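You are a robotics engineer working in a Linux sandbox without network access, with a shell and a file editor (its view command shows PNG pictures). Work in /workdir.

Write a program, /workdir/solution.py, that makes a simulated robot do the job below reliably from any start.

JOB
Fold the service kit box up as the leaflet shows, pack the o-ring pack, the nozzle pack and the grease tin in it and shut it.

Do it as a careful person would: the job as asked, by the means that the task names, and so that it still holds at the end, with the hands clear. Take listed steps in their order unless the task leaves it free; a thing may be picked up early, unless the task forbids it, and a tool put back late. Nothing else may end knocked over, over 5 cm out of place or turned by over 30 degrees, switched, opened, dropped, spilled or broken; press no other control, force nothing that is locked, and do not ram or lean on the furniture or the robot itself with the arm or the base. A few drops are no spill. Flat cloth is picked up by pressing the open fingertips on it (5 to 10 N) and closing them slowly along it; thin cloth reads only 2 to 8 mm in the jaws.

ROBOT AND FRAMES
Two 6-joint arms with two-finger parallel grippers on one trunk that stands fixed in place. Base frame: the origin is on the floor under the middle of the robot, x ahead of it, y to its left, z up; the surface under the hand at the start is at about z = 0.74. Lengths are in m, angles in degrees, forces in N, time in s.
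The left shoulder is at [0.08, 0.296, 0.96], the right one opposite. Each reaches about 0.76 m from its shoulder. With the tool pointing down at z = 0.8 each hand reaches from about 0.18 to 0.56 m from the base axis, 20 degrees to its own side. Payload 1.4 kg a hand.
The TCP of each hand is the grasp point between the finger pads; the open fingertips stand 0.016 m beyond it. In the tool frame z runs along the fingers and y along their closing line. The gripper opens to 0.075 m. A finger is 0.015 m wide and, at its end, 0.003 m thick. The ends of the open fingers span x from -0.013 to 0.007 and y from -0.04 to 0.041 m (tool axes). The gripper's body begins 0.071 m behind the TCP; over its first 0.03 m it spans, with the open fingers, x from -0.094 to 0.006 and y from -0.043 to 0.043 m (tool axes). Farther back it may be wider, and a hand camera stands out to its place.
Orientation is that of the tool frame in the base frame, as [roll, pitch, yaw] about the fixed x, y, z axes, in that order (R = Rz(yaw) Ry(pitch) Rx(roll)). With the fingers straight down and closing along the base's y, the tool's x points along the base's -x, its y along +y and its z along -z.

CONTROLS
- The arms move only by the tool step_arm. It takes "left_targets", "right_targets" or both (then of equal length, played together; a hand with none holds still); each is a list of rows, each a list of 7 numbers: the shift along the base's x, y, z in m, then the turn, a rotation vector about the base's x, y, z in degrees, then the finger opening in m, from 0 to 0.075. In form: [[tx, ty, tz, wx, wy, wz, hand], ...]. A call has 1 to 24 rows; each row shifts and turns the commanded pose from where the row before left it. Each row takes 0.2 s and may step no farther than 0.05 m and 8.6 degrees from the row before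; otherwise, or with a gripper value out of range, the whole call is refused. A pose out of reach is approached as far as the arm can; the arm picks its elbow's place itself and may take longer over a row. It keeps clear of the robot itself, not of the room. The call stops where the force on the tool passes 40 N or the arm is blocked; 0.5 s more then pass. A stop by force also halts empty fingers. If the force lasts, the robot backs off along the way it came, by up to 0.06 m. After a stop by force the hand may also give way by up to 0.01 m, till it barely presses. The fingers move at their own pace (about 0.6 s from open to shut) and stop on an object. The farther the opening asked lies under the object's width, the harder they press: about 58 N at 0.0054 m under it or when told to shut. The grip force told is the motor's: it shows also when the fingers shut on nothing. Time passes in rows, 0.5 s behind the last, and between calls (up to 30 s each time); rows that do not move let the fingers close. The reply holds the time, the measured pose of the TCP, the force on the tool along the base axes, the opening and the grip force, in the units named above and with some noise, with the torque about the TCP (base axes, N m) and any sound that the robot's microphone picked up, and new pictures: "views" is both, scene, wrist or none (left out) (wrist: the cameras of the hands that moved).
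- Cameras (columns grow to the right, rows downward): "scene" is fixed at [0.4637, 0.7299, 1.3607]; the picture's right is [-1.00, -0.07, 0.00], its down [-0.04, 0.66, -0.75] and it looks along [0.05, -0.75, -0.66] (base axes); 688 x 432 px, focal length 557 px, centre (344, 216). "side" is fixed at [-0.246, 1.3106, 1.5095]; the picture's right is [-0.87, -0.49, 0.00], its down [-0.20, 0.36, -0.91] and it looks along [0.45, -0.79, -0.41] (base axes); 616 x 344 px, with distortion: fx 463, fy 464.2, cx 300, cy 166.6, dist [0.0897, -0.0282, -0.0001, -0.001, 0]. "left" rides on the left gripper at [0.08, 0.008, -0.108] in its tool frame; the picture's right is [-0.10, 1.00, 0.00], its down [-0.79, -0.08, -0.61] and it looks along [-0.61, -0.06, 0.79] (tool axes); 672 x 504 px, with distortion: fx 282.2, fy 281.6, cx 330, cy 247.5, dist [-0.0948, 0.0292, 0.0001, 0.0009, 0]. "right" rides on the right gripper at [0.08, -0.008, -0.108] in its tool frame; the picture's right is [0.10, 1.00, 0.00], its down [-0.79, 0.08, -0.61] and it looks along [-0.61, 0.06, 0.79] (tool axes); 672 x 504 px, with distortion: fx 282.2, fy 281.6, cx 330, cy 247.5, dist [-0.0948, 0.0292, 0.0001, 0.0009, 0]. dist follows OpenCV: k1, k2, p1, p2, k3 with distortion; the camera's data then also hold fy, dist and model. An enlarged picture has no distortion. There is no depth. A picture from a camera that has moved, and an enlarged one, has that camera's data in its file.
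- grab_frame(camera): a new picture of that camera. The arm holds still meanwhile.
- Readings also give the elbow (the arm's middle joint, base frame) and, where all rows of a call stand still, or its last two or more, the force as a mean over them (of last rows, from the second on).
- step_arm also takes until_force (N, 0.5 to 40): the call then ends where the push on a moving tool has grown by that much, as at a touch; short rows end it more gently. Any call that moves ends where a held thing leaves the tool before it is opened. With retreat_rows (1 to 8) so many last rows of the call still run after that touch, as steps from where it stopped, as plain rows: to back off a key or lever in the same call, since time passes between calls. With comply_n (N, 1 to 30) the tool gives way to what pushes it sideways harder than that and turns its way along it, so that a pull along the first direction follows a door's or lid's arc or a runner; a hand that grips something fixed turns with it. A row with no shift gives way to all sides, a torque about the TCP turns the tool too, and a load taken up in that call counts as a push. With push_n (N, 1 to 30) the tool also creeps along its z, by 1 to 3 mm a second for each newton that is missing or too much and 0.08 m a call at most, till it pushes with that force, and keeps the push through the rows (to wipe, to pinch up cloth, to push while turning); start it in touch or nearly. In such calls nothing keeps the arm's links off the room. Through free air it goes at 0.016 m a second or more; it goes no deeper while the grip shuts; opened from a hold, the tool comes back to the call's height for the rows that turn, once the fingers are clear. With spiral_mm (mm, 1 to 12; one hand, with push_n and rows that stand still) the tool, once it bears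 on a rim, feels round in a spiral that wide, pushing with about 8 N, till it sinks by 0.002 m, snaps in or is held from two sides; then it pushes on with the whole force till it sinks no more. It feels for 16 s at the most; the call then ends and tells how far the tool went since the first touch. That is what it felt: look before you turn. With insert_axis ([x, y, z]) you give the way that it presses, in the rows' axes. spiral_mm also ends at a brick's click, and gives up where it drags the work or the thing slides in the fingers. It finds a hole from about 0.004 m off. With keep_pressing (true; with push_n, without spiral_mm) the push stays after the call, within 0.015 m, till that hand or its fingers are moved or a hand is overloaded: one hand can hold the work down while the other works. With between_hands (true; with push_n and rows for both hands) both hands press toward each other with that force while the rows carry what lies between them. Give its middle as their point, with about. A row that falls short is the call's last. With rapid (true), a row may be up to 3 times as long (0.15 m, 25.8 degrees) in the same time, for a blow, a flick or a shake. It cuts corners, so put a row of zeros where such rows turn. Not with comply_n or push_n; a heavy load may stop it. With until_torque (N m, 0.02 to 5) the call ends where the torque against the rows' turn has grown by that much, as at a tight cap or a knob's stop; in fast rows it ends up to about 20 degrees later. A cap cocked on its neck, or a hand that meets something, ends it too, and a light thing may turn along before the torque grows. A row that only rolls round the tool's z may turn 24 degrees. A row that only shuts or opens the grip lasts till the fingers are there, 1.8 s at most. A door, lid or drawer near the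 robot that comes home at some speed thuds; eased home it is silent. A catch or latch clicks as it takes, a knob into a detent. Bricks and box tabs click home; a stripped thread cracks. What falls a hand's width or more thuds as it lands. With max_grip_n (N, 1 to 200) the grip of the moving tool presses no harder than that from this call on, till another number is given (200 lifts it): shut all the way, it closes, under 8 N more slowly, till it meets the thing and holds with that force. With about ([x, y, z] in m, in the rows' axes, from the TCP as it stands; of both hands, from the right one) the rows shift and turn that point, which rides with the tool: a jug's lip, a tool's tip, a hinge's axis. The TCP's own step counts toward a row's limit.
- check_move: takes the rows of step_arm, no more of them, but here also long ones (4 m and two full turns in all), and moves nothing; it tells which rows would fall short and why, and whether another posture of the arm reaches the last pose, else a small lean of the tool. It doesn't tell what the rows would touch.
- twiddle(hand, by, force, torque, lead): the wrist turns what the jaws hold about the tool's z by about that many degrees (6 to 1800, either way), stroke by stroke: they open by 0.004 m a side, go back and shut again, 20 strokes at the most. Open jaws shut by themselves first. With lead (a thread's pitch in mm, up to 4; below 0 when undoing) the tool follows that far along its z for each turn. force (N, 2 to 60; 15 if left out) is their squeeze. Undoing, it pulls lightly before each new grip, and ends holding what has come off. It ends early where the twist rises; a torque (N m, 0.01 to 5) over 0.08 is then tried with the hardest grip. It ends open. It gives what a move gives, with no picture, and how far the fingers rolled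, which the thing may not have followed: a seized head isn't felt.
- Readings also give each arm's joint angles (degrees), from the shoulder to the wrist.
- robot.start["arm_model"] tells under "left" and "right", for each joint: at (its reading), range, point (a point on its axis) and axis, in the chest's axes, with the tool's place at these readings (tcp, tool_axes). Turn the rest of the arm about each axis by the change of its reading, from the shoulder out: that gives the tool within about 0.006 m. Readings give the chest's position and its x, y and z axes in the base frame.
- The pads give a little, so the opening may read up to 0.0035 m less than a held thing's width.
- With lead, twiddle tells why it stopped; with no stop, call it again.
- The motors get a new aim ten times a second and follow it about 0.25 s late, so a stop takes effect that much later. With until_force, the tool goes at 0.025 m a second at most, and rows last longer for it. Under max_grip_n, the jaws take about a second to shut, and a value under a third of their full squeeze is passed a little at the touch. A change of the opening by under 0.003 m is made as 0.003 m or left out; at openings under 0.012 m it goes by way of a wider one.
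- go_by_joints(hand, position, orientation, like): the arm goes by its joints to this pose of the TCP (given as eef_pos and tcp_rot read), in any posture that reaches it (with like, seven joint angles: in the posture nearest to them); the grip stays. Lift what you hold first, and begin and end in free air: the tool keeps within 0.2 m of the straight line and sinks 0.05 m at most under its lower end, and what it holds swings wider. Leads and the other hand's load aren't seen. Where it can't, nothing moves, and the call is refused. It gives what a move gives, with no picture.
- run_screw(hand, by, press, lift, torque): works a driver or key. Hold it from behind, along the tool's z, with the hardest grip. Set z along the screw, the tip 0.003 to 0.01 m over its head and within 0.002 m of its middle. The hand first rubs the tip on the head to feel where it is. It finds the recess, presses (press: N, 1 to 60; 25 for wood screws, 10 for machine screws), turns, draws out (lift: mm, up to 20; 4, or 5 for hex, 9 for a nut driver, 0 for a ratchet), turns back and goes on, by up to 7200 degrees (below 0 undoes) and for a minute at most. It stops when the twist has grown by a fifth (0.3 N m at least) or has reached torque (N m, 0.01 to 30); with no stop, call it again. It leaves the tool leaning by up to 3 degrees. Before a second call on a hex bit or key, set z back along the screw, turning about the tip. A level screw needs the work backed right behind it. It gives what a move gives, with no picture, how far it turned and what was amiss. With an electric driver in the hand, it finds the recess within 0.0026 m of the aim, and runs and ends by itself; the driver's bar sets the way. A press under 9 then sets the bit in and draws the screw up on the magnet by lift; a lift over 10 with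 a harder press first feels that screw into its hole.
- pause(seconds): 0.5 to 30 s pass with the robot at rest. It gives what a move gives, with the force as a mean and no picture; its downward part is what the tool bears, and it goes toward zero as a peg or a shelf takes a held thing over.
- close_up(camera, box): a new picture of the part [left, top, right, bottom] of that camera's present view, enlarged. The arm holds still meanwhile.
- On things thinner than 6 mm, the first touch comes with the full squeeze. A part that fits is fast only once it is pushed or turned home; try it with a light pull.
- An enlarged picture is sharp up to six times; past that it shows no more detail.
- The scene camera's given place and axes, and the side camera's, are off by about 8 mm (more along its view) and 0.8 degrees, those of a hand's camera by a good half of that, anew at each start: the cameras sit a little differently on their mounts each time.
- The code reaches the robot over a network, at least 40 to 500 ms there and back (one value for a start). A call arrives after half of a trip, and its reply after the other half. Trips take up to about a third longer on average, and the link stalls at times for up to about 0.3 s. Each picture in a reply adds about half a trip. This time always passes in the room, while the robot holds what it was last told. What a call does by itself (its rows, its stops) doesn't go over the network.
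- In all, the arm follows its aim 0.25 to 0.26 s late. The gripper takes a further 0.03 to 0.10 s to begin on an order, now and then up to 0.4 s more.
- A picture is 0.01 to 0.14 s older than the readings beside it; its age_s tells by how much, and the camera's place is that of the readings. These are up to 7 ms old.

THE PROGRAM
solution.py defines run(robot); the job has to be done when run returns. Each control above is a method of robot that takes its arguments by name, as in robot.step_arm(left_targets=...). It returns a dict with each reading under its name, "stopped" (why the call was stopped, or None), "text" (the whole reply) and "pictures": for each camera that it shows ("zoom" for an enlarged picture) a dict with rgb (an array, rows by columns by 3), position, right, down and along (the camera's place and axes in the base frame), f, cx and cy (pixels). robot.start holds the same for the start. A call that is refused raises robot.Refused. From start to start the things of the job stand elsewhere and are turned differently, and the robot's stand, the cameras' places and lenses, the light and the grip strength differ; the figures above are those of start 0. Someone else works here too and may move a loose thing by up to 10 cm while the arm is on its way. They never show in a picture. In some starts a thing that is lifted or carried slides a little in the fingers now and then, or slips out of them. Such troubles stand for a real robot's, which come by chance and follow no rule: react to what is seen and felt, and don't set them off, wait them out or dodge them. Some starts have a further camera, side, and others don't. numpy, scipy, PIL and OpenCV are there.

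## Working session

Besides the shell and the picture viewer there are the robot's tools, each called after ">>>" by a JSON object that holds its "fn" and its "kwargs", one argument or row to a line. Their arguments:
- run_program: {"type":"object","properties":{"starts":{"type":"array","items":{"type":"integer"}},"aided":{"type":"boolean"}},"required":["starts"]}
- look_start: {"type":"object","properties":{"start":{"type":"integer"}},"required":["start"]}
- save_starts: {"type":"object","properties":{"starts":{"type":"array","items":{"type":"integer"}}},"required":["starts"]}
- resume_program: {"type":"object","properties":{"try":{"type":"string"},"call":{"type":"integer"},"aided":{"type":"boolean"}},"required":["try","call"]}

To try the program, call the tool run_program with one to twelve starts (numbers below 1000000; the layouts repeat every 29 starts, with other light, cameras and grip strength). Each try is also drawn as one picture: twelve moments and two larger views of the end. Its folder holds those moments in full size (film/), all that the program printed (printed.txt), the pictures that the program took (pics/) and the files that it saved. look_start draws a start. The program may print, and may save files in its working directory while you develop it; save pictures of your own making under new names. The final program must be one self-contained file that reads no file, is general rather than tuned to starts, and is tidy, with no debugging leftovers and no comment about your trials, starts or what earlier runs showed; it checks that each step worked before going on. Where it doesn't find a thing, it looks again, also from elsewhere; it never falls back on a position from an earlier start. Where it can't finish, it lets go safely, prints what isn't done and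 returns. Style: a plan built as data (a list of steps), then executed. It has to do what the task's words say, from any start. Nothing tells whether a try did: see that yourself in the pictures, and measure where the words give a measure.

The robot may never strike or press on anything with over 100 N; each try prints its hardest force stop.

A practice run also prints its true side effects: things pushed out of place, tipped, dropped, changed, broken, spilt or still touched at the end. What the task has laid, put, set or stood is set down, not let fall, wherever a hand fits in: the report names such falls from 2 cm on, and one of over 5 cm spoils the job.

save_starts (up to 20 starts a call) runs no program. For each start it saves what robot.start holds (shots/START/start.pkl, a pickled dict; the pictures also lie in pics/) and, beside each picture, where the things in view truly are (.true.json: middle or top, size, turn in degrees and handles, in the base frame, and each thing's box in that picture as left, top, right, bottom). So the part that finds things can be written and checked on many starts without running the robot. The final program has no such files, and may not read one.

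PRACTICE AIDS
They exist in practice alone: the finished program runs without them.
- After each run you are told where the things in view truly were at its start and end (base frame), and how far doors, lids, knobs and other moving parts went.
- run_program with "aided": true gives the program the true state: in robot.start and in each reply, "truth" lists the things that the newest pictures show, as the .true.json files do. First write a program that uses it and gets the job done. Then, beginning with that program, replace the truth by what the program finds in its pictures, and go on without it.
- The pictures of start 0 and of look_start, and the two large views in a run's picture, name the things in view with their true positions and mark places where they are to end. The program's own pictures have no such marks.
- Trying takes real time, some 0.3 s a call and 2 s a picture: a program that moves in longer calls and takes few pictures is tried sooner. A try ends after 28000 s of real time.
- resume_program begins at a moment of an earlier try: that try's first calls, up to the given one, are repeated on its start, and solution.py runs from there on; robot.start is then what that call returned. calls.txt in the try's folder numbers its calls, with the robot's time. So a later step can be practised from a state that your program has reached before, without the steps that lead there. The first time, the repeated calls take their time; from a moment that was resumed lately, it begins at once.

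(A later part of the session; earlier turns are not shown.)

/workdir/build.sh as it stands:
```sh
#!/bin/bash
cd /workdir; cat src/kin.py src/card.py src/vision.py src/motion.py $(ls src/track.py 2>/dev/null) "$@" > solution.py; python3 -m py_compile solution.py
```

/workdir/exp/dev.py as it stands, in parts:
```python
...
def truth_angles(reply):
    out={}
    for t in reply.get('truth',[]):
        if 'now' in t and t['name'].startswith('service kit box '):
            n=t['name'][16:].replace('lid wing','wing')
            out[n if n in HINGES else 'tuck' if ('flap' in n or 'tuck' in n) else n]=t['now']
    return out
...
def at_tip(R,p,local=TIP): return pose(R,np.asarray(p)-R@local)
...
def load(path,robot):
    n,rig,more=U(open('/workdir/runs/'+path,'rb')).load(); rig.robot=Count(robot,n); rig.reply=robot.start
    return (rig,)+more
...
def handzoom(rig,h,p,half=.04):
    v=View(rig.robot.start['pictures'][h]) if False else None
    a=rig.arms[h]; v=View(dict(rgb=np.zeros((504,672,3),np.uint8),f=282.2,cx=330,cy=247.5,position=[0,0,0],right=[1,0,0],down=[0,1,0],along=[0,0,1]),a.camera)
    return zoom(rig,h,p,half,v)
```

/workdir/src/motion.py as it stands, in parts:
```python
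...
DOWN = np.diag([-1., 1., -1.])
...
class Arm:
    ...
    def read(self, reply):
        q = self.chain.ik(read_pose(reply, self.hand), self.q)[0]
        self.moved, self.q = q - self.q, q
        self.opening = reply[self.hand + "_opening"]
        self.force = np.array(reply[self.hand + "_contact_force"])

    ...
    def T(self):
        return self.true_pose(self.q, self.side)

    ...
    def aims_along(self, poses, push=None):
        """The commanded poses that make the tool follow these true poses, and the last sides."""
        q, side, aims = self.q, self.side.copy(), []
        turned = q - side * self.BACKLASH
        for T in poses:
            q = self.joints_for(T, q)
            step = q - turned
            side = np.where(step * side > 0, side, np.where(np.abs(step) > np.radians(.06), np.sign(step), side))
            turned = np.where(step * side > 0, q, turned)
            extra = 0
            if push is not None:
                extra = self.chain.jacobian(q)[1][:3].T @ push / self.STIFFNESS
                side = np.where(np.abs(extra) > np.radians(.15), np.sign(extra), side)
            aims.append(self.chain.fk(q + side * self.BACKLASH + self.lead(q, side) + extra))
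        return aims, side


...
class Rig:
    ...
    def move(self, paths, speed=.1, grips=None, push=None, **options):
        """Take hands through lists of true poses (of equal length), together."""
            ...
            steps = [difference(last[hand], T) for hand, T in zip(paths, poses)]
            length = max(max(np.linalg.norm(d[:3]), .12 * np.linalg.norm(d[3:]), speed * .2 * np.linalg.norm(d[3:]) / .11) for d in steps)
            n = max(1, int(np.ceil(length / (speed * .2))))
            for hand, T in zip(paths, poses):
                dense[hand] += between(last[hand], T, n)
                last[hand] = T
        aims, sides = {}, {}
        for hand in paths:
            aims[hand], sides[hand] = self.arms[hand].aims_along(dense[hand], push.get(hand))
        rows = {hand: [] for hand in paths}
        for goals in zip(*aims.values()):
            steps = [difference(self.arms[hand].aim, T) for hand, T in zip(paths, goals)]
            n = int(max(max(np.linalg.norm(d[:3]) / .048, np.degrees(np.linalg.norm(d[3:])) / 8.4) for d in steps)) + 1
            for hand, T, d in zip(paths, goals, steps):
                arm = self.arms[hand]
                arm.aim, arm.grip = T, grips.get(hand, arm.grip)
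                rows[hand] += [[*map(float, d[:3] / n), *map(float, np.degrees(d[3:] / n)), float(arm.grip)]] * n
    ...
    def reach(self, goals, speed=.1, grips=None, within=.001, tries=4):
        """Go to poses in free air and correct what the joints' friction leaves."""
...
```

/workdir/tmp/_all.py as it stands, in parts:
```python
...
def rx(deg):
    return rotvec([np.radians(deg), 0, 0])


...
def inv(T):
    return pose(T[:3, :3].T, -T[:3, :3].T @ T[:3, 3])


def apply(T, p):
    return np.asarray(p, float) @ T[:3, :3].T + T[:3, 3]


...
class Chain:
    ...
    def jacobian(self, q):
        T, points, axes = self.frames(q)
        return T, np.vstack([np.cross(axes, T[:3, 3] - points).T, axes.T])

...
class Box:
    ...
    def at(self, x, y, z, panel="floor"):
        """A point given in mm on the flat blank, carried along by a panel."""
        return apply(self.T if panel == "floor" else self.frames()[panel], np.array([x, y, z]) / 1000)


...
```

```bash
cd /workdir; cat src/track.py exp/dev.py exp/e5.py
```

```text
# ---------------------------------------------------------------- fitting the card to pictures

def card_edges(spacing=3.):
    """Points along the cut edges: panel, place on the flat blank, direction, outward normal."""
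    outlines = [(name, PANELS[name][3]) for name in HINGES] + [("floor", SLOT), ("floor", mirrored(SLOT))]
    found = []
    for name, outline in outlines:
        creases = [other for other in HINGES if other == name or PANELS[other][0] == name]
        for a, b in zip(np.array(outline, float), np.roll(outline, -1, 0)):
            length = np.linalg.norm(b - a)
            along = (b - a) / length
            on_crease = any(abs(along @ PANELS[c][2]) > .99 and
                            abs((a - PANELS[c][1]) @ [along[1], -along[0]]) < 1.6 for c in creases)
            if length > 5 and not on_crease:
                for s in np.linspace(1.5, length - 1.5, int(length / spacing) + 1):
                    found.append((list(PANELS).index(name), *(a + s * along) / 1000, *along, -along[1], along[0]))
    found = np.array(found)
    flat = [np.c_[found[:, k:k + 2], np.zeros(len(found))] for k in (1, 3, 5)]
    return found[:, 0].astype(int), *flat


def carried_by(name):
    return [] if name == "floor" else [name] + carried_by(PANELS[name][0])


def half_planes(outline):
    hull = cv2.convexHull(np.float32(outline) / 1000, clockwise=False)[:, 0].astype(float)
    d = np.roll(hull, -1, 0) - hull
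    normals = np.c_[d[:, 1], -d[:, 0]] / np.linalg.norm(d, axis=1, keepdims=True)
    return normals, (normals * hull).sum(1)


EDGE_PANEL, EDGE_POINT, EDGE_ALONG, EDGE_OUT = card_edges()
CARRIED = np.array([[hinge in carried_by(name) for hinge in HINGES] for name in PANELS])
HULLS = [half_planes(PANELS[name][3]) for name in PANELS]


def covered(frames, eye, points, own):
    """Which points lie behind a panel other than their own."""
    hidden = np.zeros(len(points), bool)
    for k, (F, (normals, bounds)) in enumerate(zip(frames, HULLS)):
        e, p = apply(inv(F), eye), apply(inv(F), points)
        for level in (0, CARD):
            if abs(e[2] - level) > 1e-4:
                t = (level - e[2]) / np.where(np.abs(p[:, 2] - e[2]) < 1e-9, 1e-9, p[:, 2] - e[2])
                hit = e[:2] + t[:, None] * (p[:, :2] - e[:2])
                before = (t > 0) & ((1 - t) * np.linalg.norm(p - e, axis=1) > .002)
                hidden |= before & (own != k) & (hit @ normals.T < bounds + .0003).all(1)
    return hidden


def visible_edges(view, box):
    """Edge points of the faces that the camera sees: index, place, pixel, outward normal there."""
    frames = np.array([F for F in map(box.frames().get, PANELS)])
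    eye = view.T[:3, 3]
    upper = np.array([apply(inv(F), eye)[2] > CARD / 2 for F in frames])[EDGE_PANEL]
    R = frames[EDGE_PANEL, :3, :3]
    turn = lambda v: np.einsum("nij,nj->ni", R, v)
    P = turn(EDGE_POINT + np.outer(upper, [0, 0, CARD])) + frames[EDGE_PANEL, :3, 3]
    u = view.project(P)
    t = view.project(P + 1e-4 * turn(EDGE_ALONG)) - u
    n = np.c_[-t[:, 1], t[:, 0]] / (np.linalg.norm(t, axis=1, keepdims=True) + 1e-12)
    out = ((view.project(P + 1e-4 * turn(EDGE_OUT)) - u) * n).sum(1)
    n *= np.sign(out)[:, None]
    depth = (P - eye) @ view.T[:3, 2]
    slant = np.abs(out) * 1e4 * depth / view.f[0]
    k = np.flatnonzero(view.shows(u) & (depth > .03) & (slant > .12))
    k = k[~covered(frames, eye, P[k], EDGE_PANEL[k])]
    return k, P[k], u[k], n[k]


def find_edges(view, u, n, radius):
    """Where white card ends along each normal: offset in pixels and strength."""
    s = np.arange(-radius - 1, radius + 1.01, .5)
    line = u[:, None] + n[:, None] * s[None, :, None]
    white = view.sample(view.white, line)
    fall = (white[:, :-2] - white[:, 2:]) / (white[:, :-2] + .25) * view.shows(line[:, 1:-1], 0)
    s = s[1:-1]
    j = np.clip((np.minimum(fall, .2 + .2 * fall) * np.exp(-(s / radius) ** 2)).argmax(1), 1, len(s) - 2)
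    rows = np.arange(len(j))
    drop = white[:, :-2] - white[:, 2:]
    for _ in range(2):
        j = np.clip(j + np.sign(drop[rows, j + 1] - drop[rows, j - 1]).astype(int) *
                    (np.maximum(drop[rows, j + 1], drop[rows, j - 1]) > drop[rows, j]), 1, len(s) - 2)
    a, b, c = drop[rows, j - 1], drop[rows, j], drop[rows, j + 1]
    return s[j] + .25 * np.clip((a - c) / np.minimum(a - 2 * b + c, -1e-6), -2, 2), fall[rows, j]


def twisted(T, d, centre):
    R = rotvec(d[3:])
    return pose(R, centre + d[:3] - R @ centre) @ T


def fit_card(views, box, place, bends, cameras, radii):
    """Fit the card, and the cameras, to the edges in the views.

    place, bends and cameras are the spreads of the box's pose, of its creases and of each
    camera's pose; radii are the search widths of the rounds, in metres.
    """
    centre = box.T[:3, 3].copy()
    spread = np.r_[place, np.radians([bends.get(name, 0) for name in HINGES]), np.ravel(cameras)] + 1e-7
    x = np.zeros(len(spread))
    first, starts = box, [view.T for view in views]
    for radius in radii:
        found = []
        for view in views:
            k, P, u, n = visible_edges(view, box)
            reach = float(np.clip(radius * view.f[0] / np.linalg.norm(centre - view.T[:3, 3]), 1.5, 45))
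            offset, strength = find_edges(view, u, n, reach)
            local = np.einsum("nij,nj->ni", np.array([inv(F) for F in map(box.frames().get, PANELS)])[EDGE_PANEL[k]],
                              np.c_[P, np.ones(len(P))])
            good = strength > .06
            found.append((EDGE_PANEL[k][good], local[good], (u + n * offset[:, None])[good], n[good], reach))
        for _ in range(3):
            frames = box.frames()
            stack = np.array([frames[name] for name in PANELS])
            pivots = np.array([apply(frames[name], hinge_line(name)[0]) for name in HINGES])
            axes = np.array([frames[name][:3, :3] @ hinge_line(name)[1] for name in HINGES])
            H, g = np.diag(spread ** -2.), x / spread ** 2
            for i, (view, (panel, local, target, n, reach)) in enumerate(zip(views, found)):
                P = np.einsum("nij,nj->ni", stack[panel], local)[:, :3]
                u = view.project(P)
                r = ((u - target) * n).sum(1)
                G = np.stack([((view.project(P + e) - u) * n).sum(1) / 1e-5 for e in np.eye(3) * 1e-5], 1)
                J = np.zeros((len(P), len(x)))
                J[:, :6] = np.c_[G, np.cross(P - centre, G)]
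                J[:, 6:20] = np.einsum("nhi,ni->nh", np.cross(axes, P[:, None] - pivots), G) * CARRIED[panel]
                J[:, 20 + 6 * i:26 + 6 * i] = -J[:, :6]
                scale = max(.5, reach / 4)
                w = 1 / (1 + (r / scale) ** 2) ** 2 / (2.5 * scale) ** 2
                H += J.T @ (J * w[:, None])
                g += J.T @ (w * r)
            x -= np.linalg.solve(H, g)
            box = Box(twisted(first.T, x[:6], centre),
                      {name: first.angles[name] + np.degrees(x[6 + j]) for j, name in enumerate(HINGES)})
            for i, view in enumerate(views):
                view.T = twisted(starts[i], x[20 + 6 * i:26 + 6 * i], centre)
    box.spread = np.sqrt(np.diag(np.linalg.inv(H)))
    return box


def agreement(view, box):
    """Panel of each edge point in sight, and whether the picture has an edge there."""
    k, _, u, n = visible_edges(view, box)
    offset, strength = find_edges(view, u, n, 2)
    return EDGE_PANEL[k], (strength > .06) & (np.abs(offset) < 1)


# ---------------------------------------------------------------- calibration

TIP_MARK = np.array([.0065, .0012, .012])


def tip_marks(opening):
    return np.array([TIP_MARK * [1, s, 1] + [0, s * opening / 2, 0] for s in (1, -1)])


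def fingertips_in(view, mount, opening):
    """Pixels of the two fingertips in an enlarged picture of the hand's own camera."""
    red = cv2.GaussianBlur(view.rgb[..., 0].astype(np.float32), (0, 0), 1)
    rows, columns = np.indices(red.shape)
    found = []
    for mark in tip_marks(opening):
        u = view.project(mark, mount)
        mm = view.f[0] * .001 / np.linalg.norm(mark - mount[:3, 3])
        near = np.hypot(columns - u[0], rows - u[1]) < 18 * mm
        dark = np.percentile(red[near], 4)
        light = np.percentile(red[near & (red > dark + 40)], 25) if (red[near] > dark + 40).any() else dark
        count, labels, stats, _ = cv2.connectedComponentsWithStats((near & (red < (dark + light) / 2)).astype(np.uint8))
        if count < 2:
            return None
        y, x = np.nonzero(labels == 1 + stats[1:, cv2.CC_STAT_AREA].argmax())
        end = y < y.min() + 2.5 * mm
        if np.ptp(x[end]) > 7 * mm or np.hypot(x[end].mean() - u[0], y.min() - u[1]) > 15 * mm:
            return None
        found.append([x[end].mean(), y[end].mean()])
    return np.array(found)


def calibrate(arms, looks, tips, box):
    """Fit each arm's joint offsets, base and camera mount to its views of the blank.

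    looks: per hand, (joints, sides, camera pose in the box frame); tips: per hand,
    (view, opening, pixels). Gives the blank's pose and the misfit of each look.
    """
    spread = np.r_[np.radians([1.5] * 6), [.006] * 3, np.radians([.8] * 3), [.004] * 3, np.radians([.4] * 3),
                   [.001] * 3, np.radians([.2] * 3)]
    shoulder = {hand: arm.chain.points[1] for hand, arm in arms.items()}

    def misfits(x):
        T = twisted(box.T, np.array([x[0], x[1], 0, 0, 0, x[2]]), box.T[:3, 3])
        seen, pixels = [], []
        for (hand, arm), p in zip(arms.items(), x[3:].reshape(len(arms), -1) * spread):
            arm.offsets = p[:6]
            arm.base = twisted(np.eye(4), p[6:12], shoulder[hand])
            arm.mount = arm.told_mount @ shifted(np.eye(4), p[12:18])
            arm.flange = shifted(np.eye(4), p[18:])
            for q, side, camera in looks[hand]:
                seen.append(difference(arm.true_pose(q, side), T @ camera @ inv(arm.mount)) / np.repeat([.0005, .002], 3))
            for view, opening, found in tips[hand]:
                pixels.append((view.project(tip_marks(opening), arm.mount) - found).ravel() / (view.f[0] * .001))
        return T, np.array(seen), np.ravel(pixels)

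    def residuals(x):
        _, seen, pixels = misfits(x)
        return np.r_[(seen / (1 + (seen / 3) ** 2) ** .25).ravel(), pixels, x[3:], x[:3] / [.05, .05, .2]]

    x = least_squares(residuals, np.zeros(3 + len(arms) * len(spread)), x_scale="jac", max_nfev=12).x
    T, seen, _ = misfits(x)
    return Box(T), np.linalg.norm(seen[:, :3], axis=1) * .0005

import pickle
np.set_printoptions(precision=1,suppress=True,linewidth=200)
TRUTH={'front wall':'front wall','wall top':'wall top','inner wall':'inner wall','back wall':'back wall','lid':'lid'}
def truth_angles(reply):
    out={}
    for t in reply.get('truth',[]):
        if 'now' in t and t['name'].startswith('service kit box '):
            n=t['name'][16:].replace('lid wing','wing')
            out[n if n in HINGES else 'tuck' if ('flap' in n or 'tuck' in n) else n]=t['now']
    return out
def truth_box(truth):
    T={t['name']:t for t in truth}; A=[];B=[]
    ref={'':(0,0),' left front ear':(-94.3,109),' right front ear':(-94.3,-109),' left side':(0,109.2),' right side':(0,-109.2),' inner wall':(-143.1,0),' front wall':(-91.9,0),' wall top':(-117.7,0),' back wall':(91.9,0),' left back ear':(91.1,109),' right back ear':(91.1,-109),' lid':(178.3,0),' left lid wing':(181.1,98.8),' right lid wing':(181.1,-98.8)}
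    for k,p in ref.items():
        if 'service kit box'+k in T: A.append(complex(*p)/1000); B.append(complex(*T['service kit box'+k]['centre'][:2]))
    A,B=np.array(A),np.array(B); r=((B-B.mean())*np.conj(A-A.mean())).sum(); r/=abs(r); c=B.mean()-r*A.mean()
    return pose(rz(np.degrees(np.angle(r))),[c.real,c.imag,.74])
def overlay(view,box,name=None):
    im=np.ascontiguousarray(view.rgb[...,::-1]); k,P,u,n=visible_edges(view,box); ok=agreement(view,box)[1]
    im[view.hidden>0]=im[view.hidden>0]//2+np.uint8([60,0,0])
    for p,o in zip(u,ok): cv2.circle(im,(int(p[0]*16),int(p[1]*16)),16,(0,200,0) if o else (0,0,255),-1,cv2.LINE_AA,4)
    if name: cv2.imwrite(name,im)
    return im

import os
def tool(z,y):
    z=unit(z); x=unit(np.cross(y,z)); return np.c_[x,np.cross(z,x),z]
def at_tip(R,p,local=TIP): return pose(R,np.asarray(p)-R@local)
PARK={h:pose(DOWN,[.27,.33*s,.95]) for h,s in zip(HANDS,(1,-1))}
class Count:
    def __init__(s,robot,n=0): s.robot=robot; s.n=n; s.start=robot.start; s.Refused=robot.Refused
    def __getattr__(s,k):
        f=getattr(s.robot,k)
        def g(**kw):
            s.n+=1; r=f(**kw)
            extra=[l for l in r['text'].split('\n') if not l.startswith(('time','left_','right_','chest','left joints','right joints')) and 'times; it has' not in l and l.strip() and l!='taken']
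            if extra or r['stopped']: print('  call',s.n,extra,r['stopped'])
            return r
        return g
def save(name,rig,*more):
    import sys,types
    m=types.ModuleType(__name__); m.__dict__.update(globals()); sys.modules[__name__]=m
    r=rig.robot; rig.robot=None; rep=rig.reply; rig.reply=None
    pickle.dump((r.n,rig,more),open(f'ck_{name}.pkl','wb')); rig.robot=r; rig.reply=rep; print('checkpoint',name,'call',r.n)
class U(pickle.Unpickler):
    def find_class(s,m,n): return globals()[n] if n in globals() and not m.startswith(('numpy','scipy','builtins')) else super().find_class(m,n)
def load(path,robot):
    n,rig,more=U(open('/workdir/runs/'+path,'rb')).load(); rig.robot=Count(robot,n); rig.reply=robot.start
    return (rig,)+more
def dev_calibrate(robot):
    rig=Rig(Count(robot)); box=Box(truth_box(robot.start['truth'])); rig.move({h:[PARK[h]] for h in HANDS},.15)
    looks={h:[] for h in HANDS}; tips={h:[] for h in HANDS}
    for h,s in zip(HANDS,(1,-1)):
        a=rig.arms[h]
        for p,yaw,tx,ty in (((0,110,70),0,-35,-5),((0,60,90),0,25,-5),((40,30,130),0,0,0),((-25,0,45),0,0,0),((0,60,70),-80,0,-10),((-90,30,60),0,0,-30),((-60,90,80),30,-10,0)):
            T=at_tip(box.T[:3,:3]@rx(s*tx)@ry(ty)@rz(s*yaw)@DOWN,box.at(p[0],s*p[1],p[2]))
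            try: rig.move({h:[T]},.15)
            except Unreachable as e: print(e); continue
            v=View(rig.robot.grab_frame(camera=h)['pictures'][h])
            fit_card([v],box,np.zeros(6),{},[[.015]*3+[.07]*3],[.03,.02,.012,.006,.003,.0015,.001])
            ok=agreement(v,box)[1]
            if ok.mean()>.6: looks[h].append((a.q,a.side,inv(box.T)@v.T))
            if p[2]==45:
                z=View(rig.robot.close_up(camera=h,box=[210,150,450,330])['pictures']['zoom']); f=fingertips_in(z,a.mount,a.opening)
                if f is not None: tips[h].append((z,a.opening,f))
        rig.move({h:[PARK[h]]},.15)
    box,m=calibrate(rig.arms,looks,tips,box); print('calib',[len(t) for t in tips.values()],m*1000,difference(box.T,truth_box(robot.start['truth']))*1000)
    return rig,box
def zoom(rig,cam,p,half,view=None):
    v=view or rig.fixed[cam]; u=v.project(p); w=half*v.f[0]/np.linalg.norm(p-v.T[:3,3]); h=w*v.size[1]/v.size[0]
    u=np.clip(u,[w,h],v.size-[w,h])
    return rig.robot.close_up(camera=cam,box=[int(u[0]-w),int(u[1]-h),int(u[0]+w),int(u[1]+h)])
def status(rig,box,tag,r=None):
    out=tag
    for h in HANDS:
        a=rig.arms[h]; p=apply(inv(box.T),apply(a.T,TIP))*1000
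        if p[2]<150: out+=f' {h[0]}{p} o{a.opening*1000:.1f} F{box.T[:3,:3].T@a.force}'
    if r is not None and 'truth' in r:
        ang={k:v for k,v in truth_angles(r).items() if abs(v)>.9}; b=[t for t in r['truth'] if t['name']=='service kit box']
        out+=f' {ang}'+(f" box{apply(inv(box.T),b[0]['centre'])*1000} yaw{b[0]['yaw']} tilt{b[0].get('tilt')}" if b else '')
    print(out)
def handzoom(rig,h,p,half=.04):
    v=View(rig.robot.start['pictures'][h]) if False else None
    a=rig.arms[h]; v=View(dict(rgb=np.zeros((504,672,3),np.uint8),f=282.2,cx=330,cy=247.5,position=[0,0,0],right=[1,0,0],down=[0,1,0],along=[0,0,1]),a.camera)
    return zoom(rig,h,p,half,v)
def run(robot):
    rig,box=load('010_start2/ck_cal.pkl',robot); L,R=rig.arms['left'],rig.arms['right']; B=box.T[:3,:3]
    Rh=B@rx(15)@DOWN
    rig.reach({'right':at_tip(Rh,box.at(0,20,12))},grips={'right':0.0})
    rig.move({'right':[at_tip(Rh,box.at(0,20,3))]},.02,push={'right':np.array([0,0,-8])})
    op=.03; F=np.array([0,op/2+.001,.016])
    def st(tag,pic=True):
        r=handzoom(rig,'left',apply(L.T,F),.03) if pic else None
        status(rig,box,tag+' %s'%(apply(inv(box.T),apply(L.T,F))*1000),r)
    for tilt in (35,55):
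        Rs=B@rx(-tilt)@DOWN
        rig.reach({'left':at_tip(Rs,box.at(0,137,8),F)},grips={'left':op})
        rig.move({'left':[at_tip(Rs,box.at(0,137,0),F)]},.02); st('down')
        for f in (2,4,6):
            rig.move({'left':[at_tip(Rs,box.at(0,131,0.5),F)]},.02,push={'left':B@[0,-f,-0.5]}); st(f'in{f}',f>2)
        for z in (2,4,6,9):
            rig.move({'left':[at_tip(Rs,box.at(0,130,z),F)]},.02,push={'left':B@[0,-6,0]}); st(f'z{z}',z<9)
        rig.move({'left':[at_tip(Rs,box.at(0,160,40),F)]},.03); st('away',False)
```

```bash
cd /workdir; ls tmp | head -80; ls start0/pics; ls runs/011_start2 runs/011_start2/pics | head -60; cat runs/011_start2/printed.txt | head -50
```

```text
_all.py
a.png
an1.py
an2.py
an3.py
b.png
ba.pkl
ba.py
ba2.pkl
ba2.py
cal.py
fr.py
geom.py
lib.py
mont.py
plot.py
rect.png
rect.py
survey.png
survey.py
t1.py
t2.py
000_left.json
000_left.png
000_right.json
000_right.png
000_scene.json
000_scene.png
000_side.json
000_side.png
runs/011_start2:
calls.txt
film
film.png
pics
printed.txt
solution.py

runs/011_start2/pics:
052_zoom.json
052_zoom.png
055_zoom.json
055_zoom.png
057_zoom.json
057_zoom.png
060_zoom.json
060_zoom.png
062_zoom.json
062_zoom.png
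064_zoom.json
064_zoom.png
073_zoom.json
073_zoom.png
076_zoom.json
076_zoom.png
078_zoom.json
078_zoom.png
080_zoom.json
080_zoom.png
083_zoom.json
083_zoom.png
085_zoom.json
085_zoom.png
down [ -1.1 136.9   1.2] l[ -1.  123.8  10.4] o30.4 F[1.1 2.9 5.8] r[-1.7 12.6  1.5] o0.0 F[ 1.  -2.1 13.9] {} box[ 4.9 -0.   1. ] yaw-94.0 tilt0
in2 [ -0.8 131.    1.4] l[ -0.8 118.   10.7] o30.6 F[0.9 3.9 5.1] r[-1.7 12.5  1.5] o0.0 F[ 0.7 -1.3 13.1]
in4 [ -0.1 130.3   1.6] l[ -0.  117.3  11. ] o30.8 F[-7.2  5.8  3.8] r[-1.7 12.5  1.5] o0.0 F[ 0.7 -0.3 13.2] {} box[ 4.9 -0.   1. ] yaw-94.0 tilt0
in6 [  0.2 129.5   1.8] l[  0.2 116.5  11.2] o30.8 F[-6.5  7.8  4.3] r[-1.7 12.5  1.5] o0.0 F[ 0.2 -1.7 12.9] {} box[ 4.9 -0.   1. ] yaw-94.0 tilt0
z2 [  0.3 129.7   2.4] l[  0.4 116.7  11.7] o31.1 F[ 0.2  7.1 -4.9] r[-1.7 12.3  1.5] o0.0 F[-0.3 -1.4 14.4] {} box[ 4.9 -0.   1. ] yaw-94.0 tilt0
z4 [  0.6 129.7   2.8] l[  0.7 116.7  12.1] o31.1 F[-0.4  7.6 -5.2] r[-1.7 12.3  1.5] o0.0 F[ 0.3 -1.7 14.6] {} box[ 4.9 -0.   1. ] yaw-94.0 tilt0
z6 [  0.1 107.4  16.3] l[-0.3 95.  26.4] o30.6 F[ 0.2  0.9 -3.7] r[-1.7 12.4  1.5] o0.0 F[-1.  -2.2 13.7] {} box[ 4.9 -0.   1. ] yaw-94.0 tilt0
z9 [ 2.6 97.6 23.5] l[ 2.1 85.8 34.2] o30.6 F[ 0.7  0.5 -3.7] r[-1.7 12.4  1.5] o0.0 F[-0.6 -1.2 14.5]
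away [  1.2 161.   40.7] l[  1.2 147.9  49.9] o30.6 F[ 0.1 -1.  -3.3] r[-1.7 12.4  1.5] o0.0 F[-0.7 -2.2 13.8]
down [  3.5 136.5   2.2] l[  3.3 127.4  15.4] o30.4 F[-3.5 -1.6  4. ] r[-1.7 12.4  1.5] o0.0 F[-0.3 -3.2 14. ] {} box[ 4.9 -0.   1. ] yaw-94.0 tilt0
in2 [ -0.9 131.1   2.5] l[ -0.9 122.   15.7] o30.6 F[ 5.9  6.9 -3. ] r[-1.7 12.3  1.5] o0.0 F[-1.  -2.9 13.4]
in4 [  5.  130.4   2.4] l[  4.8 121.3  15.6] o30.6 F[-5.   5.5  4.4] r[-1.7 12.3  1.5] o0.0 F[-1.  -2.8 13.8] {} box[ 4.9 -0.   1. ] yaw-94.0 tilt0
in6 [  1.7 129.7   2.8] l[  1.7 120.7  16. ] o30.6 F[ 4.7  8.6 -3.1] r[-2.  12.1  1.5] o0.0 F[-1.3 -2.9 14.3] {} box[ 5. -1.  1.] yaw-94.0 tilt0
z2 [  0.6 129.4   3. ] l[  0.6 120.4  16.2] o30.8 F[ 5.8  9.5 -4.1] r[-2.  12.1  1.6] o0.0 F[-0.8 -3.3 13.5] {} box[ 5. -1.  1.] yaw-94.0 tilt0
z4 [  0.4 129.5   4.1] l[  0.4 120.5  17.3] o30.8 F[ 4.7  8.5 -5.9] r[-2.  12.1  1.6] o0.0 F[-1.4 -2.8 13.3] {} box[ 5. -1.  1.] yaw-94.0 tilt0
z6 [  0.4 129.1   5.2] l[  0.3 120.1  18.4] o30.8 F[ 5.7  8.7 -5.5] r[-2.1 12.   1.6] o0.0 F[-1.2 -2.7 14. ] {'left side': 1.2} box[ 5. -1.  1.] yaw-94.0 tilt0
z9 [ -0.  128.8   7.7] l[ -0.1 119.8  20.9] o30.8 F[-1.2  7.  -5.5] r[-2.  12.   1.6] o0.0 F[-0.2 -2.7 13.1]
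away [  0.7 160.4  40.3] l[  0.6 151.2  53.4] o30.6 F[-0.4 -0.9 -3.8] r[-2.  12.1  1.6] o0.0 F[-0.4 -2.6 15. ]
```

View /workdir/start0/pics/000_scene.png

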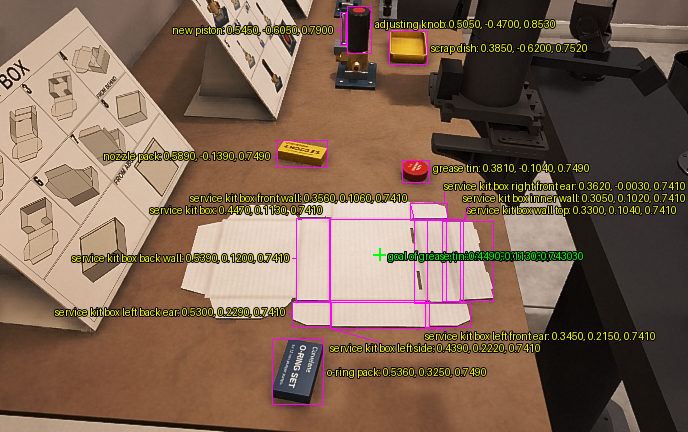

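```bash
cd /workdir; ls runs; ls runs/001*/pics | head -40; ls pics | head; cat shots/2/pics/000_scene.true.json | python3 -c "
import json,sys
d=json.load(sys.stdin)
for t in (d if isinstance(d,list) else d.get('things',d)): print(json.dumps(t)[:420])
" | head -30
```

```text
002_start0
003_start0
004_start0
005_start0
005_start2
006_start2
006_start7
007_start0
008_start0
009_start2
010_start2
011_start2
{"name": "service kit box", "centre": [0.372, -0.001, 0.741], "size": [0.173, 0.138, 0.003], "yaw": -94.0, "tilt": 0, "foot_top_z": [0.74, 0.743], "box": [323, 221, 422, 303]}
{"name": "o-ring pack", "centre": [0.488, 0.232, 0.749], "size": [0.075, 0.045, 0.018], "yaw": -163.0, "tilt": 0, "foot_top_z": [0.74, 0.758], "box": [247, 349, 313, 397]}
{"name": "service kit box inside", "top": [0.374, -0.001, 0.743], "size": [0.146, 0.101], "yaw": -94.0}
{"name": "nozzle pack", "centre": [0.469, -0.18, 0.749], "size": [0.085, 0.036, 0.019], "yaw": 25.0, "tilt": 0, "foot_top_z": [0.74, 0.759], "box": [299, 174, 350, 202]}
{"name": "grease tin", "centre": [0.334, -0.26, 0.749], "size": [0.047, 0.047, 0.018], "yaw": -130.0, "tilt": 0, "foot_top_z": [0.74, 0.758]}
{"name": "service kit box right front ear", "centre": [0.27, -0.103, 0.741], "handles": [[0.248, -0.097, 0.741]], "moves": "turns", "axis": [0.07, 1.0, 0.0], "pivot": [0.299, -0.106, 0.741], "now": -0.0, "shut_open": [90.0, 0.0], "box": [420, 213, 456, 231]}
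{"name": "service kit box left front ear", "centre": [0.286, 0.115, 0.741], "handles": [[0.264, 0.107, 0.741]], "moves": "turns", "axis": [0.07, 1.0, 0.0], "pivot": [0.315, 0.113, 0.741], "now": -0.0, "shut_open": [90.0, 0.0], "box": [415, 303, 458, 328]}
{"name": "service kit box right side", "centre": [0.364, -0.11, 0.741], "moves": "turns", "axis": [-1.0, 0.07, 0.0], "pivot": [0.366, -0.087, 0.741], "now": 0.0, "shut_open": [90.0, 0.0], "box": [342, 206, 422, 228]}
{"name": "service kit box left side", "centre": [0.38, 0.108, 0.741], "moves": "turns", "axis": [1.0, -0.07, 0.0], "pivot": [0.379, 0.085, 0.741], "now": 0.0, "shut_open": [90.0, 0.0], "box": [320, 293, 416, 326]}
{"name": "service kit box front wall", "centre": [0.281, 0.006, 0.741], "moves": "turns", "axis": [0.07, 1.0, 0.0], "pivot": [0.303, 0.004, 0.741], "now": -0.0, "shut_open": [90.0, 0.0], "box": [418, 228, 451, 307]}
{"name": "service kit box wall top", "centre": [0.255, 0.008, 0.741], "moves": "turns", "axis": [0.07, 1.0, 0.0], "pivot": [0.259, 0.007, 0.741], "now": -0.0, "shut_open": [90.0, 0.0], "box": [449, 232, 455, 305]}
{"name": "service kit box inner wall", "centre": [0.23, 0.01, 0.741], "handles": [[0.216, 0.011, 0.741]], "moves": "turns", "axis": [0.07, 1.0, 0.0], "pivot": [0.252, 0.008, 0.741], "now": 0.0, "shut_open": [90.0, 0.0], "box": [454, 232, 487, 307]}
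{"name": "service kit box left back ear", "centre": [0.471, 0.101, 0.741], "handles": [[0.49, 0.09, 0.741]], "moves": "turns", "axis": [-0.07, -1.0, 0.0], "pivot": [0.446, 0.103, 0.741], "now": 0.0, "shut_open": [90.0, 0.0], "box": [285, 291, 325, 315]}
{"name": "service kit box right back ear", "centre": [0.455, -0.116, 0.741], "handles": [[0.475, -0.114, 0.741]], "moves": "turns", "axis": [-0.07, -1.0, 0.0], "pivot": [0.43, -0.115, 0.741], "now": 0.0, "shut_open": [90.0, 0.0], "box": [312, 205, 345, 221]}
{"name": "service kit box back wall", "centre": [0.464, -0.008, 0.741], "moves": "turns", "axis": [-0.07, -1.0, 0.0], "pivot": [0.441, -0.006, 0.741], "now": -0.0, "shut_open": [90.0, 0.0], "box": [292, 219, 340, 294]}
{"name": "service kit box left lid wing", "centre": [0.56, 0.084, 0.741], "handles": [[0.571, 0.095, 0.741]], "moves": "turns", "axis": [1.0, -0.07, 0.0], "pivot": [0.556, 0.067, 0.741], "now": 0.0, "shut_open": [90.0, 0.0], "box": [214, 280, 289, 303]}ls: cannot access 'runs/001*/pics': No such file or directory
```

```bash
cd /workdir; ls runs/002_start0/pics runs/003_start0/pics runs/004_start0/pics | head -70; cat tmp/mont.py; cat tmp/lib.py; python3 -c "
import pickle
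s=pickle.load(open('shots/2/start.pkl','rb'))
import json
print(json.dumps(s['arm_model']['left']))"
```

```text
runs/002_start0/pics:
000_left.json
000_left.png
000_right.json
000_right.png
000_scene.json
000_scene.png
000_side.json
000_side.png
001_zoom.json
001_zoom.png
002_zoom.json
002_zoom.png
003_zoom.json
003_zoom.png
004_zoom.json
004_zoom.png
005_zoom.json
005_zoom.png
006_zoom.json
006_zoom.png

runs/003_start0/pics:
000_left.json
000_left.png
000_right.json
000_right.png
000_scene.json
000_scene.png
000_side.json
000_side.png
001_left.json
001_left.png
001_scene.json
001_scene.png
002_left.json
002_left.png
002_scene.json
002_scene.png

runs/004_start0/pics:
000_left.json
000_left.png
000_right.json
000_right.png
000_scene.json
000_scene.png
000_side.json
000_side.png
001_left.json
001_left.png
001_scene.json
001_scene.png
002_zoom.json
002_zoom.png
003_zoom.json
003_zoom.png
004_zoom.json
004_zoom.png
005_left.json
005_left.png
005_scene.json
005_scene.png
006_zoom.json
006_zoom.png
007_left.json
007_left.png
007_scene.json
007_scene.png
008_zoom.json
import sys, numpy as np
from PIL import Image, ImageDraw
# usage: mont.py out cols scale files...
out,cols,scale=sys.argv[1],int(sys.argv[2]),float(sys.argv[3])
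ims=[]
for f in sys.argv[4:]:
    rot=f.endswith('@'); f=f.rstrip('@')
    im=Image.open(f).convert('RGB')
    if rot: im=im.rotate(180)
    im=im.resize((int(im.width*scale),int(im.height*scale)),Image.LANCZOS)
    ImageDraw.Draw(im).text((3,3),f.split('/')[-1][:-4],fill=(0,255,255))
    ims.append(im)
w=max(i.width for i in ims);h=max(i.height for i in ims)
rows=(len(ims)+cols-1)//cols
W=Image.new('RGB',(w*cols,h*rows))
for k,i in enumerate(ims): W.paste(i,((k%cols)*w,(k//cols)*h))
W.save(out)
import sys,os,glob,json
_src=''.join(open('/workdir/'+f).read() for f in ['src/kin.py','src/card.py','src/vision.py','src/motion.py','src/track.py']+[f for f in ['src/work.py','src/task.py'] if os.path.exists('/workdir/'+f)]+['exp/dev.py'])
open('/workdir/tmp/_all.py','w').write(_src)
sys.path.insert(0,'/workdir/tmp')
from _all import *
{"at": [36.14, 23.98, 0.0, 81.43, 73.71, 90.66, 35.04], "range": [[-148.0, 173.0], [-88.0, 118.0], [0.0, 0.0], [2.0, 175.0], [-88.0, 88.0], [2.0, 178.0], [-118.0, 118.0]], "point": [[0.06, 0.3, -0.0409], [0.0761, 0.2882, 0.0], [0.0761, 0.2882, 0.0], [0.1628, 0.2249, 0.2412], [0.3664, 0.0762, 0.2339], [0.3992, 0.0523, 0.1605], [0.368, 0.0756, 0.1246]], "axis": [[0.0, 0.0, -1.0], [0.5898, 0.8076, 0.0], [0.0, 0.0, 0.0], [0.5898, 0.8076, 0.0], [0.5898, 0.8076, 0.0], [0.8075, -0.5897, 0.0152], [-0.0191, -0.0003, 0.9998]], "slides": [false, false, false, false, false, false, false], "tcp": [0.3265, 0.0764, -0.0072], "tool_axes": [[-0.9996, 0.0191, -0.0191], [0.0191, 0.9998, 0.0007], [0.0191, 0.0003, -0.9998]]}
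```

```bash
cd /workdir; python3 tmp/mont.py tmp/a.png 3 0.7 runs/002_start0/pics/00[1-6]_zoom.png; ls runs/003_start0/pics runs/004_start0/pics | grep png
```

```text
000_left.png
000_right.png
000_scene.png
000_side.png
001_left.png
001_scene.png
002_left.png
002_scene.png
000_left.png
000_right.png
000_scene.png
000_side.png
001_left.png
001_scene.png
002_zoom.png
003_zoom.png
004_zoom.png
005_left.png
005_scene.png
006_zoom.png
007_left.png
007_scene.png
008_zoom.png
```

View /workdir/tmp/a.png

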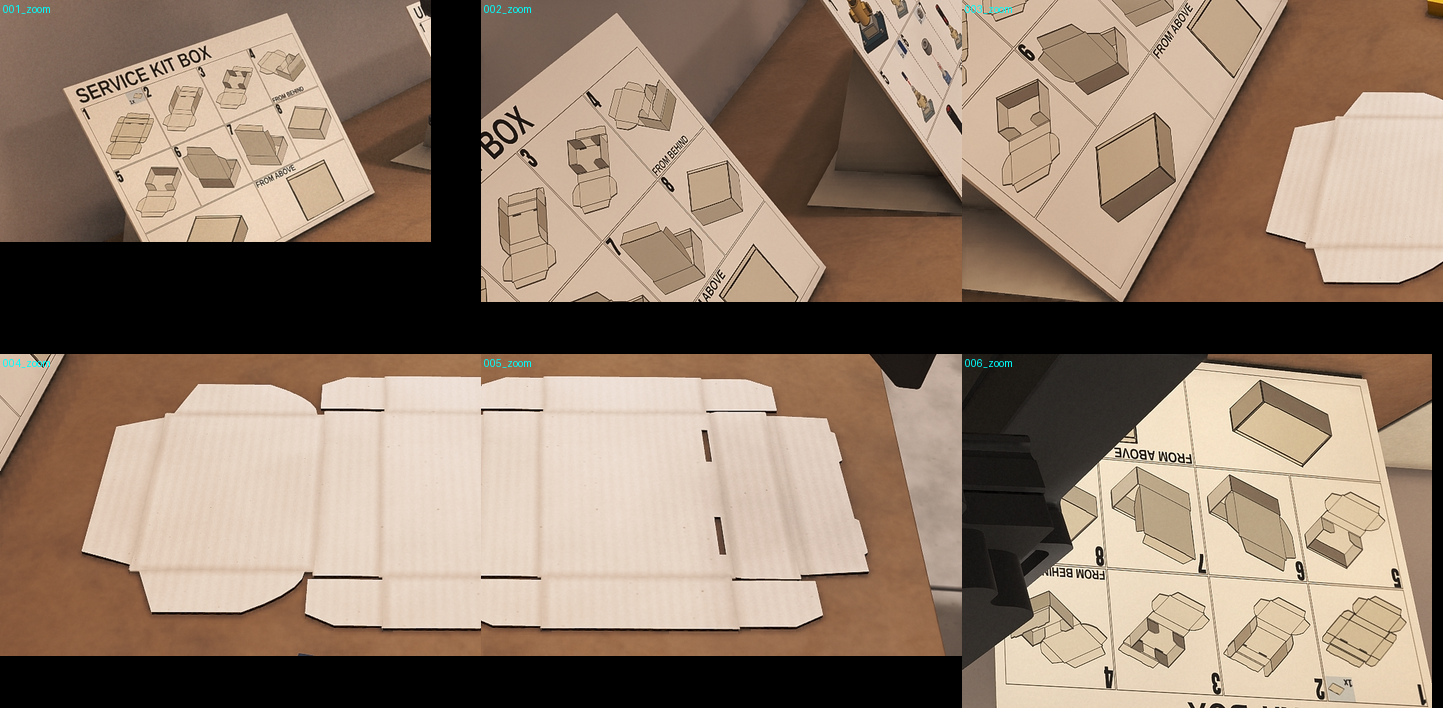

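```bash
cd /workdir; python3 - <<'E'
s=open('src/motion.py').read()
old=s[s.index("            step = q - turned\n"):s.index("            aims.append(")]
new='''            step = q - turned
            moving = np.abs(step) > np.radians(.06)
            side = np.where(step * side > 0, side, np.where(moving, np.sign(step), side))
            turned = np.where(step * side > 0, q, turned)
            extra = 0
            if push is not None:
                extra = self.chain.jacobian(q)[1][:3].T @ push[len(aims)] / self.STIFFNESS
                side = np.where(~moving & (np.abs(extra) > np.radians(.15)), np.sign(extra), side)
'''
s=s.replace(old,new)
s=s.replace("aims[hand], sides[hand] = self.arms[hand].aims_along(dense[hand], push.get(hand))",
"""forces = [push[hand](T) if callable(push[hand]) else push[hand] for T in dense[hand]] if hand in push else None
            aims[hand], sides[hand] = self.arms[hand].aims_along(dense[hand], forces)""")
open('src/motion.py','w').write(s)
E
cat > exp/e6.py <<'E'
def run(robot):
    rig,box=load('010_start2/ck_cal.pkl',robot); L,R=rig.arms['left'],rig.arms['right']; B=box.T[:3,:3]
    Rh=B@rx(15)@DOWN
    rig.reach({'right':at_tip(Rh,box.at(0,20,12))},grips={'right':0.0})
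    rig.move({'right':[at_tip(Rh,box.at(0,20,1))]},.02)
    rig.move({'right':[at_tip(Rh,box.at(0,20,3))]},.02,push={'right':np.array([0,0,-14])})
    op=.03; F=np.array([0,op/2,.016])
    def st(tag,pic=True):
        r=handzoom(rig,'left',apply(L.T,F),.03) if pic else None
        p=apply(inv(box.T),apply(L.T,F))*1000
        a=truth_angles(r).get('left side') if pic else None
        b=[t for t in r['truth'] if t['name']=='service kit box'] if pic else []
        print(tag,p,'F',B.T@L.force,'angle',a,apply(inv(box.T),b[0]['centre'])*1000 if b else '')
        return a
    for tilt,f in ((5,4),(20,4),(5,8),(20,8),(40,8)):
        print('--',tilt,f)
        Rs=B@rx(-tilt)@DOWN
        rig.reach({'left':at_tip(Rs,box.at(0,136,8),F)},grips={'left':op})
        rig.move({'left':[at_tip(Rs,box.at(0,136,0),F)]},.02)
        rig.move({'left':[at_tip(Rs,box.at(0,136,0),F)]},.02,push={'left':B@[0,0,-2]}); st('down',False)
        z0=apply(inv(box.T),apply(L.T,F))[2]*1000
        rig.move({'left':[at_tip(Rs,box.at(0,131,z0),F)]},.02,push={'left':B@[0,-1,-2]})
        rig.move({'left':[at_tip(Rs,box.at(0,131,z0),F)]},.02,push={'left':B@[0,-f,-2]}); st('in')
        for z in (2,5,9):
            rig.move({'left':[at_tip(Rs,box.at(0,130.5,z+z0),F)]},.02,push={'left':B@[0,-f,1]}); a=st(f'z{z}')
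            if apply(inv(box.T),apply(L.T,F))[1]<.122: break
        rig.move({'left':[at_tip(Rs,box.at(0,150,30),F)]},.03); a=st('away')
        if a and a>1:
            rig.move({'left':[at_tip(Rs,box.at(0,120,25),F),at_tip(Rs,box.at(0,120,0),F)]},.04)
            rig.move({'left':[at_tip(Rs,box.at(0,120,2),F)]},.04,push={'left':B@[0,0,-5]})
            rig.move({'left':[at_tip(Rs,box.at(0,130,20),F)]},.04); st('flattened')
E
./build.sh exp/dev.py exp/e6.py
```

```text
(no output)
```

>>> {"fn": "resume_program", "kwargs": {
  "try": "010_start2",
  "call": 33,
  "aided": true
}}

```text
start 2: the program ran to its end; ended at 144 s after 85 calls; force stops 0; side effects: kit mailer is still touched; picture: runs/012_start2/film.png
truly, at the start (base frame, m): service kit box middle [0.372, -0.001, 0.741], turned -94.0 degrees; o-ring pack middle [0.488, 0.232, 0.749], turned -163.0 degrees; service kit box inside top [0.374, -0.001, 0.743], turned -94.0 degrees; nozzle pack middle [0.469, -0.18, 0.749], turned 25.0 degrees; grease tin middle [0.334, -0.26, 0.749], turned -130.0 degrees; service kit box right front ear middle [0.27, -0.103, 0.741], turned to -0.0 degrees (shut 90.0, open 0.0); service kit box left front ear middle [0.286, 0.115, 0.741], turned to -0.0 degrees (shut 90.0, open 0.0); service kit box right side middle [0.364, -0.11, 0.741], turned to 0.0 degrees (shut 90.0, open 0.0); service kit box left side middle [0.38, 0.108, 0.741], turned to 0.0 degrees (shut 90.0, open 0.0); service kit box front wall middle [0.281, 0.006, 0.741], turned to -0.0 degrees (shut 90.0, open 0.0); service kit box wall top middle [0.255, 0.008, 0.741], turned to -0.0 degrees (shut 90.0, open 0.0); service kit box inner wall middle [0.23, 0.01, 0.741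], turned to 0.0 degrees (shut 90.0, open 0.0); service kit box left back ear middle [0.471, 0.101, 0.741], turned to 0.0 degrees (shut 90.0, open 0.0); service kit box right back ear middle [0.455, -0.116, 0.741], turned to 0.0 degrees (shut 90.0, open 0.0); service kit box back wall middle [0.464, -0.008, 0.741], turned to -0.0 degrees (shut 90.0, open 0.0); service kit box left lid wing middle [0.56, 0.084, 0.741], turned to 0.0 degrees (shut 90.0, open 0.0)
truly, at the end (base frame, m): service kit box middle [0.372, -0.002, 0.741], turned -94.0 degrees; o-ring pack middle [0.488, 0.232, 0.749], turned -163.0 degrees; service kit box inside top [0.374, -0.002, 0.743], turned -94.0 degrees; nozzle pack middle [0.469, -0.18, 0.749], turned 25.0 degrees; grease tin middle [0.334, -0.26, 0.749], turned -130.0 degrees; service kit box left side middle [0.381, 0.107, 0.742], turned to 0.4 degrees (shut 90.0, open 0.0); service kit box front wall middle [0.281, 0.005, 0.741], turned to 0.0 degrees (shut 90.0, open 0.0); service kit box back wall middle [0.464, -0.008, 0.741], turned to 0.1 degrees (shut 90.0, open 0.0); service kit box left front ear middle [0.287, 0.114, 0.742], turned to 0.0 degrees (shut 90.0, open 0.0); service kit box left back ear middle [0.472, 0.1, 0.742], turned to 0.1 degrees (shut 90.0, open 0.0); service kit box wall top middle [0.255, 0.007, 0.742], turned to -0.0 degrees (shut 90.0, open 0.0); service kit box right side middle [0.364, -0.11, 0.742], turned to 0.0 degrees (shut 90.0, open 0.0); service kit box inner wall middle [0.23, 0.009, 0.742], turned to -0.0 degrees (shut 90.0, open 0.0); service kit box right back ear middle [0.455, -0.117, 0.742], turned to 0.1 degrees (shut 90.0, open 0.0); service kit box right front ear middle [0.27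, -0.103, 0.742], turned to -0.0 degrees (shut 90.0, open 0.0); service kit box lid middle [0.55, -0.015, 0.742], turned to -0.1 degrees (shut 90.0, open 0.0)
truly, parts that move: service kit box right front ear turns from 90 (shut) to 0 (open) degrees: -0 at the start, -0 to -0 on the way, -0 at the end; service kit box left front ear turns from 90 (shut) to 0 (open) degrees: -0 at the start, -0 to -0 on the way, 0 at the end; service kit box right side turns from 90 (shut) to 0 (open) degrees: 0 at the start, 0 to 0 on the way, 0 at the end; service kit box left side turns from 90 (shut) to 0 (open) degrees: 0 at the start, 0 to 6.8 on the way, 0.4 at the end; service kit box front wall turns from 90 (shut) to 0 (open) degrees: -0 at the start, -0 to -0 on the way, 0 at the end; service kit box wall top turns from 90 (shut) to 0 (open) degrees: -0 at the start, -0 to -0 on the way, -0 at the end; service kit box inner wall turns from 90 (shut) to 0 (open) degrees: 0 at the start, 0 to 0 on the way, -0 at the end; service kit box left back ear turns from 90 (shut) to 0 (open) degrees: 0 at the start, 0 to 0.1 on the way, 0.1 at the end
-- 5 4
down [ -1.1 136.9  -0.4] F [ 1.5 -0.1  6.9] angle None 
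in [  0.3 129.2   0.2] F [7.7 2.1 0.3] angle 0.0 [ 4.9 -0.   1. ]
z2 [  0.3 129.1   1.5] F [ 0.7  3.5 -5.4] angle 1.5 [ 4.9 -0.   1. ]
z5 [ -0.4 128.5   4.1] F [-1.6  2.5 -5.6] angle 4.7 [ 4.9 -0.   1. ]
z9 [  5.9 121.2  14.5] F [ 1.  -0.4 -3.3] angle 0.6 [ 4.9 -0.   1. ]
away [ -0.9 150.9  29.7] F [ 5.8 -3.2 -2.2] angle 0.6 [ 4.9 -0.   1. ]
-- 20 4
down [ -3.2 136.5   0.6] F [-6.   2.6  6. ] angle None 
in [ -2.7 134.2   0.8] F [2.  6.1 7.7] angle 0.6 [ 4.9 -0.   1. ]
z2 [ -2.2 129.1   2.2] F [ 6.   4.6 -3.5] angle 0.5 [ 4.9 -0.   1. ]
z5 [  4.4 123.6  11.7] F [ 0.2  0.  -4. ] angle 1.3 [ 4.9 -0.   1. ]
z9 [ -0.3 123.6  13.2] F [ 6.4 -0.8 -4.1] angle 1.3 [ 4.9 -0.   1. ]
away [ -2.8 150.5  30. ] F [ 5.7 -1.9 -2.2] angle 1.3 [ 4.9 -0.   1. ]
flattened [  1.2 129.4  20.9] F [ 2.1 -0.1 -4.5] angle 0.0 [ 4.9 -0.   1. ]
-- 5 8
down [ -2.6 136.6  -0.3] F [-7.6  3.9  4.9] angle None 
in [ -1.5 127.7   0.4] F [ 7.   4.8 -0.7] angle 0.0 [ 4.9 -0.   1. ]
z2 [ -2.1 126.8   2.8] F [-2.2  5.6 -5.5] angle 2.7 [ 4.9 -0.   1. ]
z5 [ -2.  126.7   3.1] F [ 6.   1.  -4.7] angle 2.9 [ 4.9 -0.   1. ]
z9 [ -1.7 126.6   6.2] F [-0.6  4.7 -5.8] angle 6.8 [ 4.9 -0.   1. ]
away [ -1.7 151.2  28.7] F [ 6.6 -2.9 -3.2] angle 0.6 [ 4.9 -0.   1. ]
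-- 20 8
down [ -3.1 136.7   0.6] F [1.7 0.9 8. ] angle None 
in [ -2.4 127.8   1.5] F [1.4 8.6 7.2] angle 0.0 [ 4.9 -0.   1. ]
z2 [ -3.1 127.4   2. ] F [-2.8  4.7 -4.7] angle 0.1 [ 4.9 -0.   1. ]
z5 [ -2.6 127.1   5.4] F [-0.5  4.7 -5.2] angle 4.0 [ 4.9 -0.   1. ]
z9 [  4.7 106.6  21.7] F [-1.1  1.1 -3. ] angle 0.7 [ 4.9 -0.   1. ]
away [ -3.  150.7  28.9] F [ 5.9 -2.7 -2.7] angle 0.7 [5.9 0.1 1. ]
-- 40 8
down [  1.5 135.8   1.5] F [2.  3.2 7.3] angle None 
in [  0.1 128.5   2.5] F [-0.8  8.1  6.5] angle 0.3 [ 4.9 -0.   1. ]
z2 [  0.3 111.1  17.1] F [-0.3  0.2 -3. ] angle 0.4 [ 5. -1.  1.]
away [ -3.6 150.1  29.4] F [ 5.  -0.7 -4.4] angle 0.4 [ 5. -1.  1.]
```

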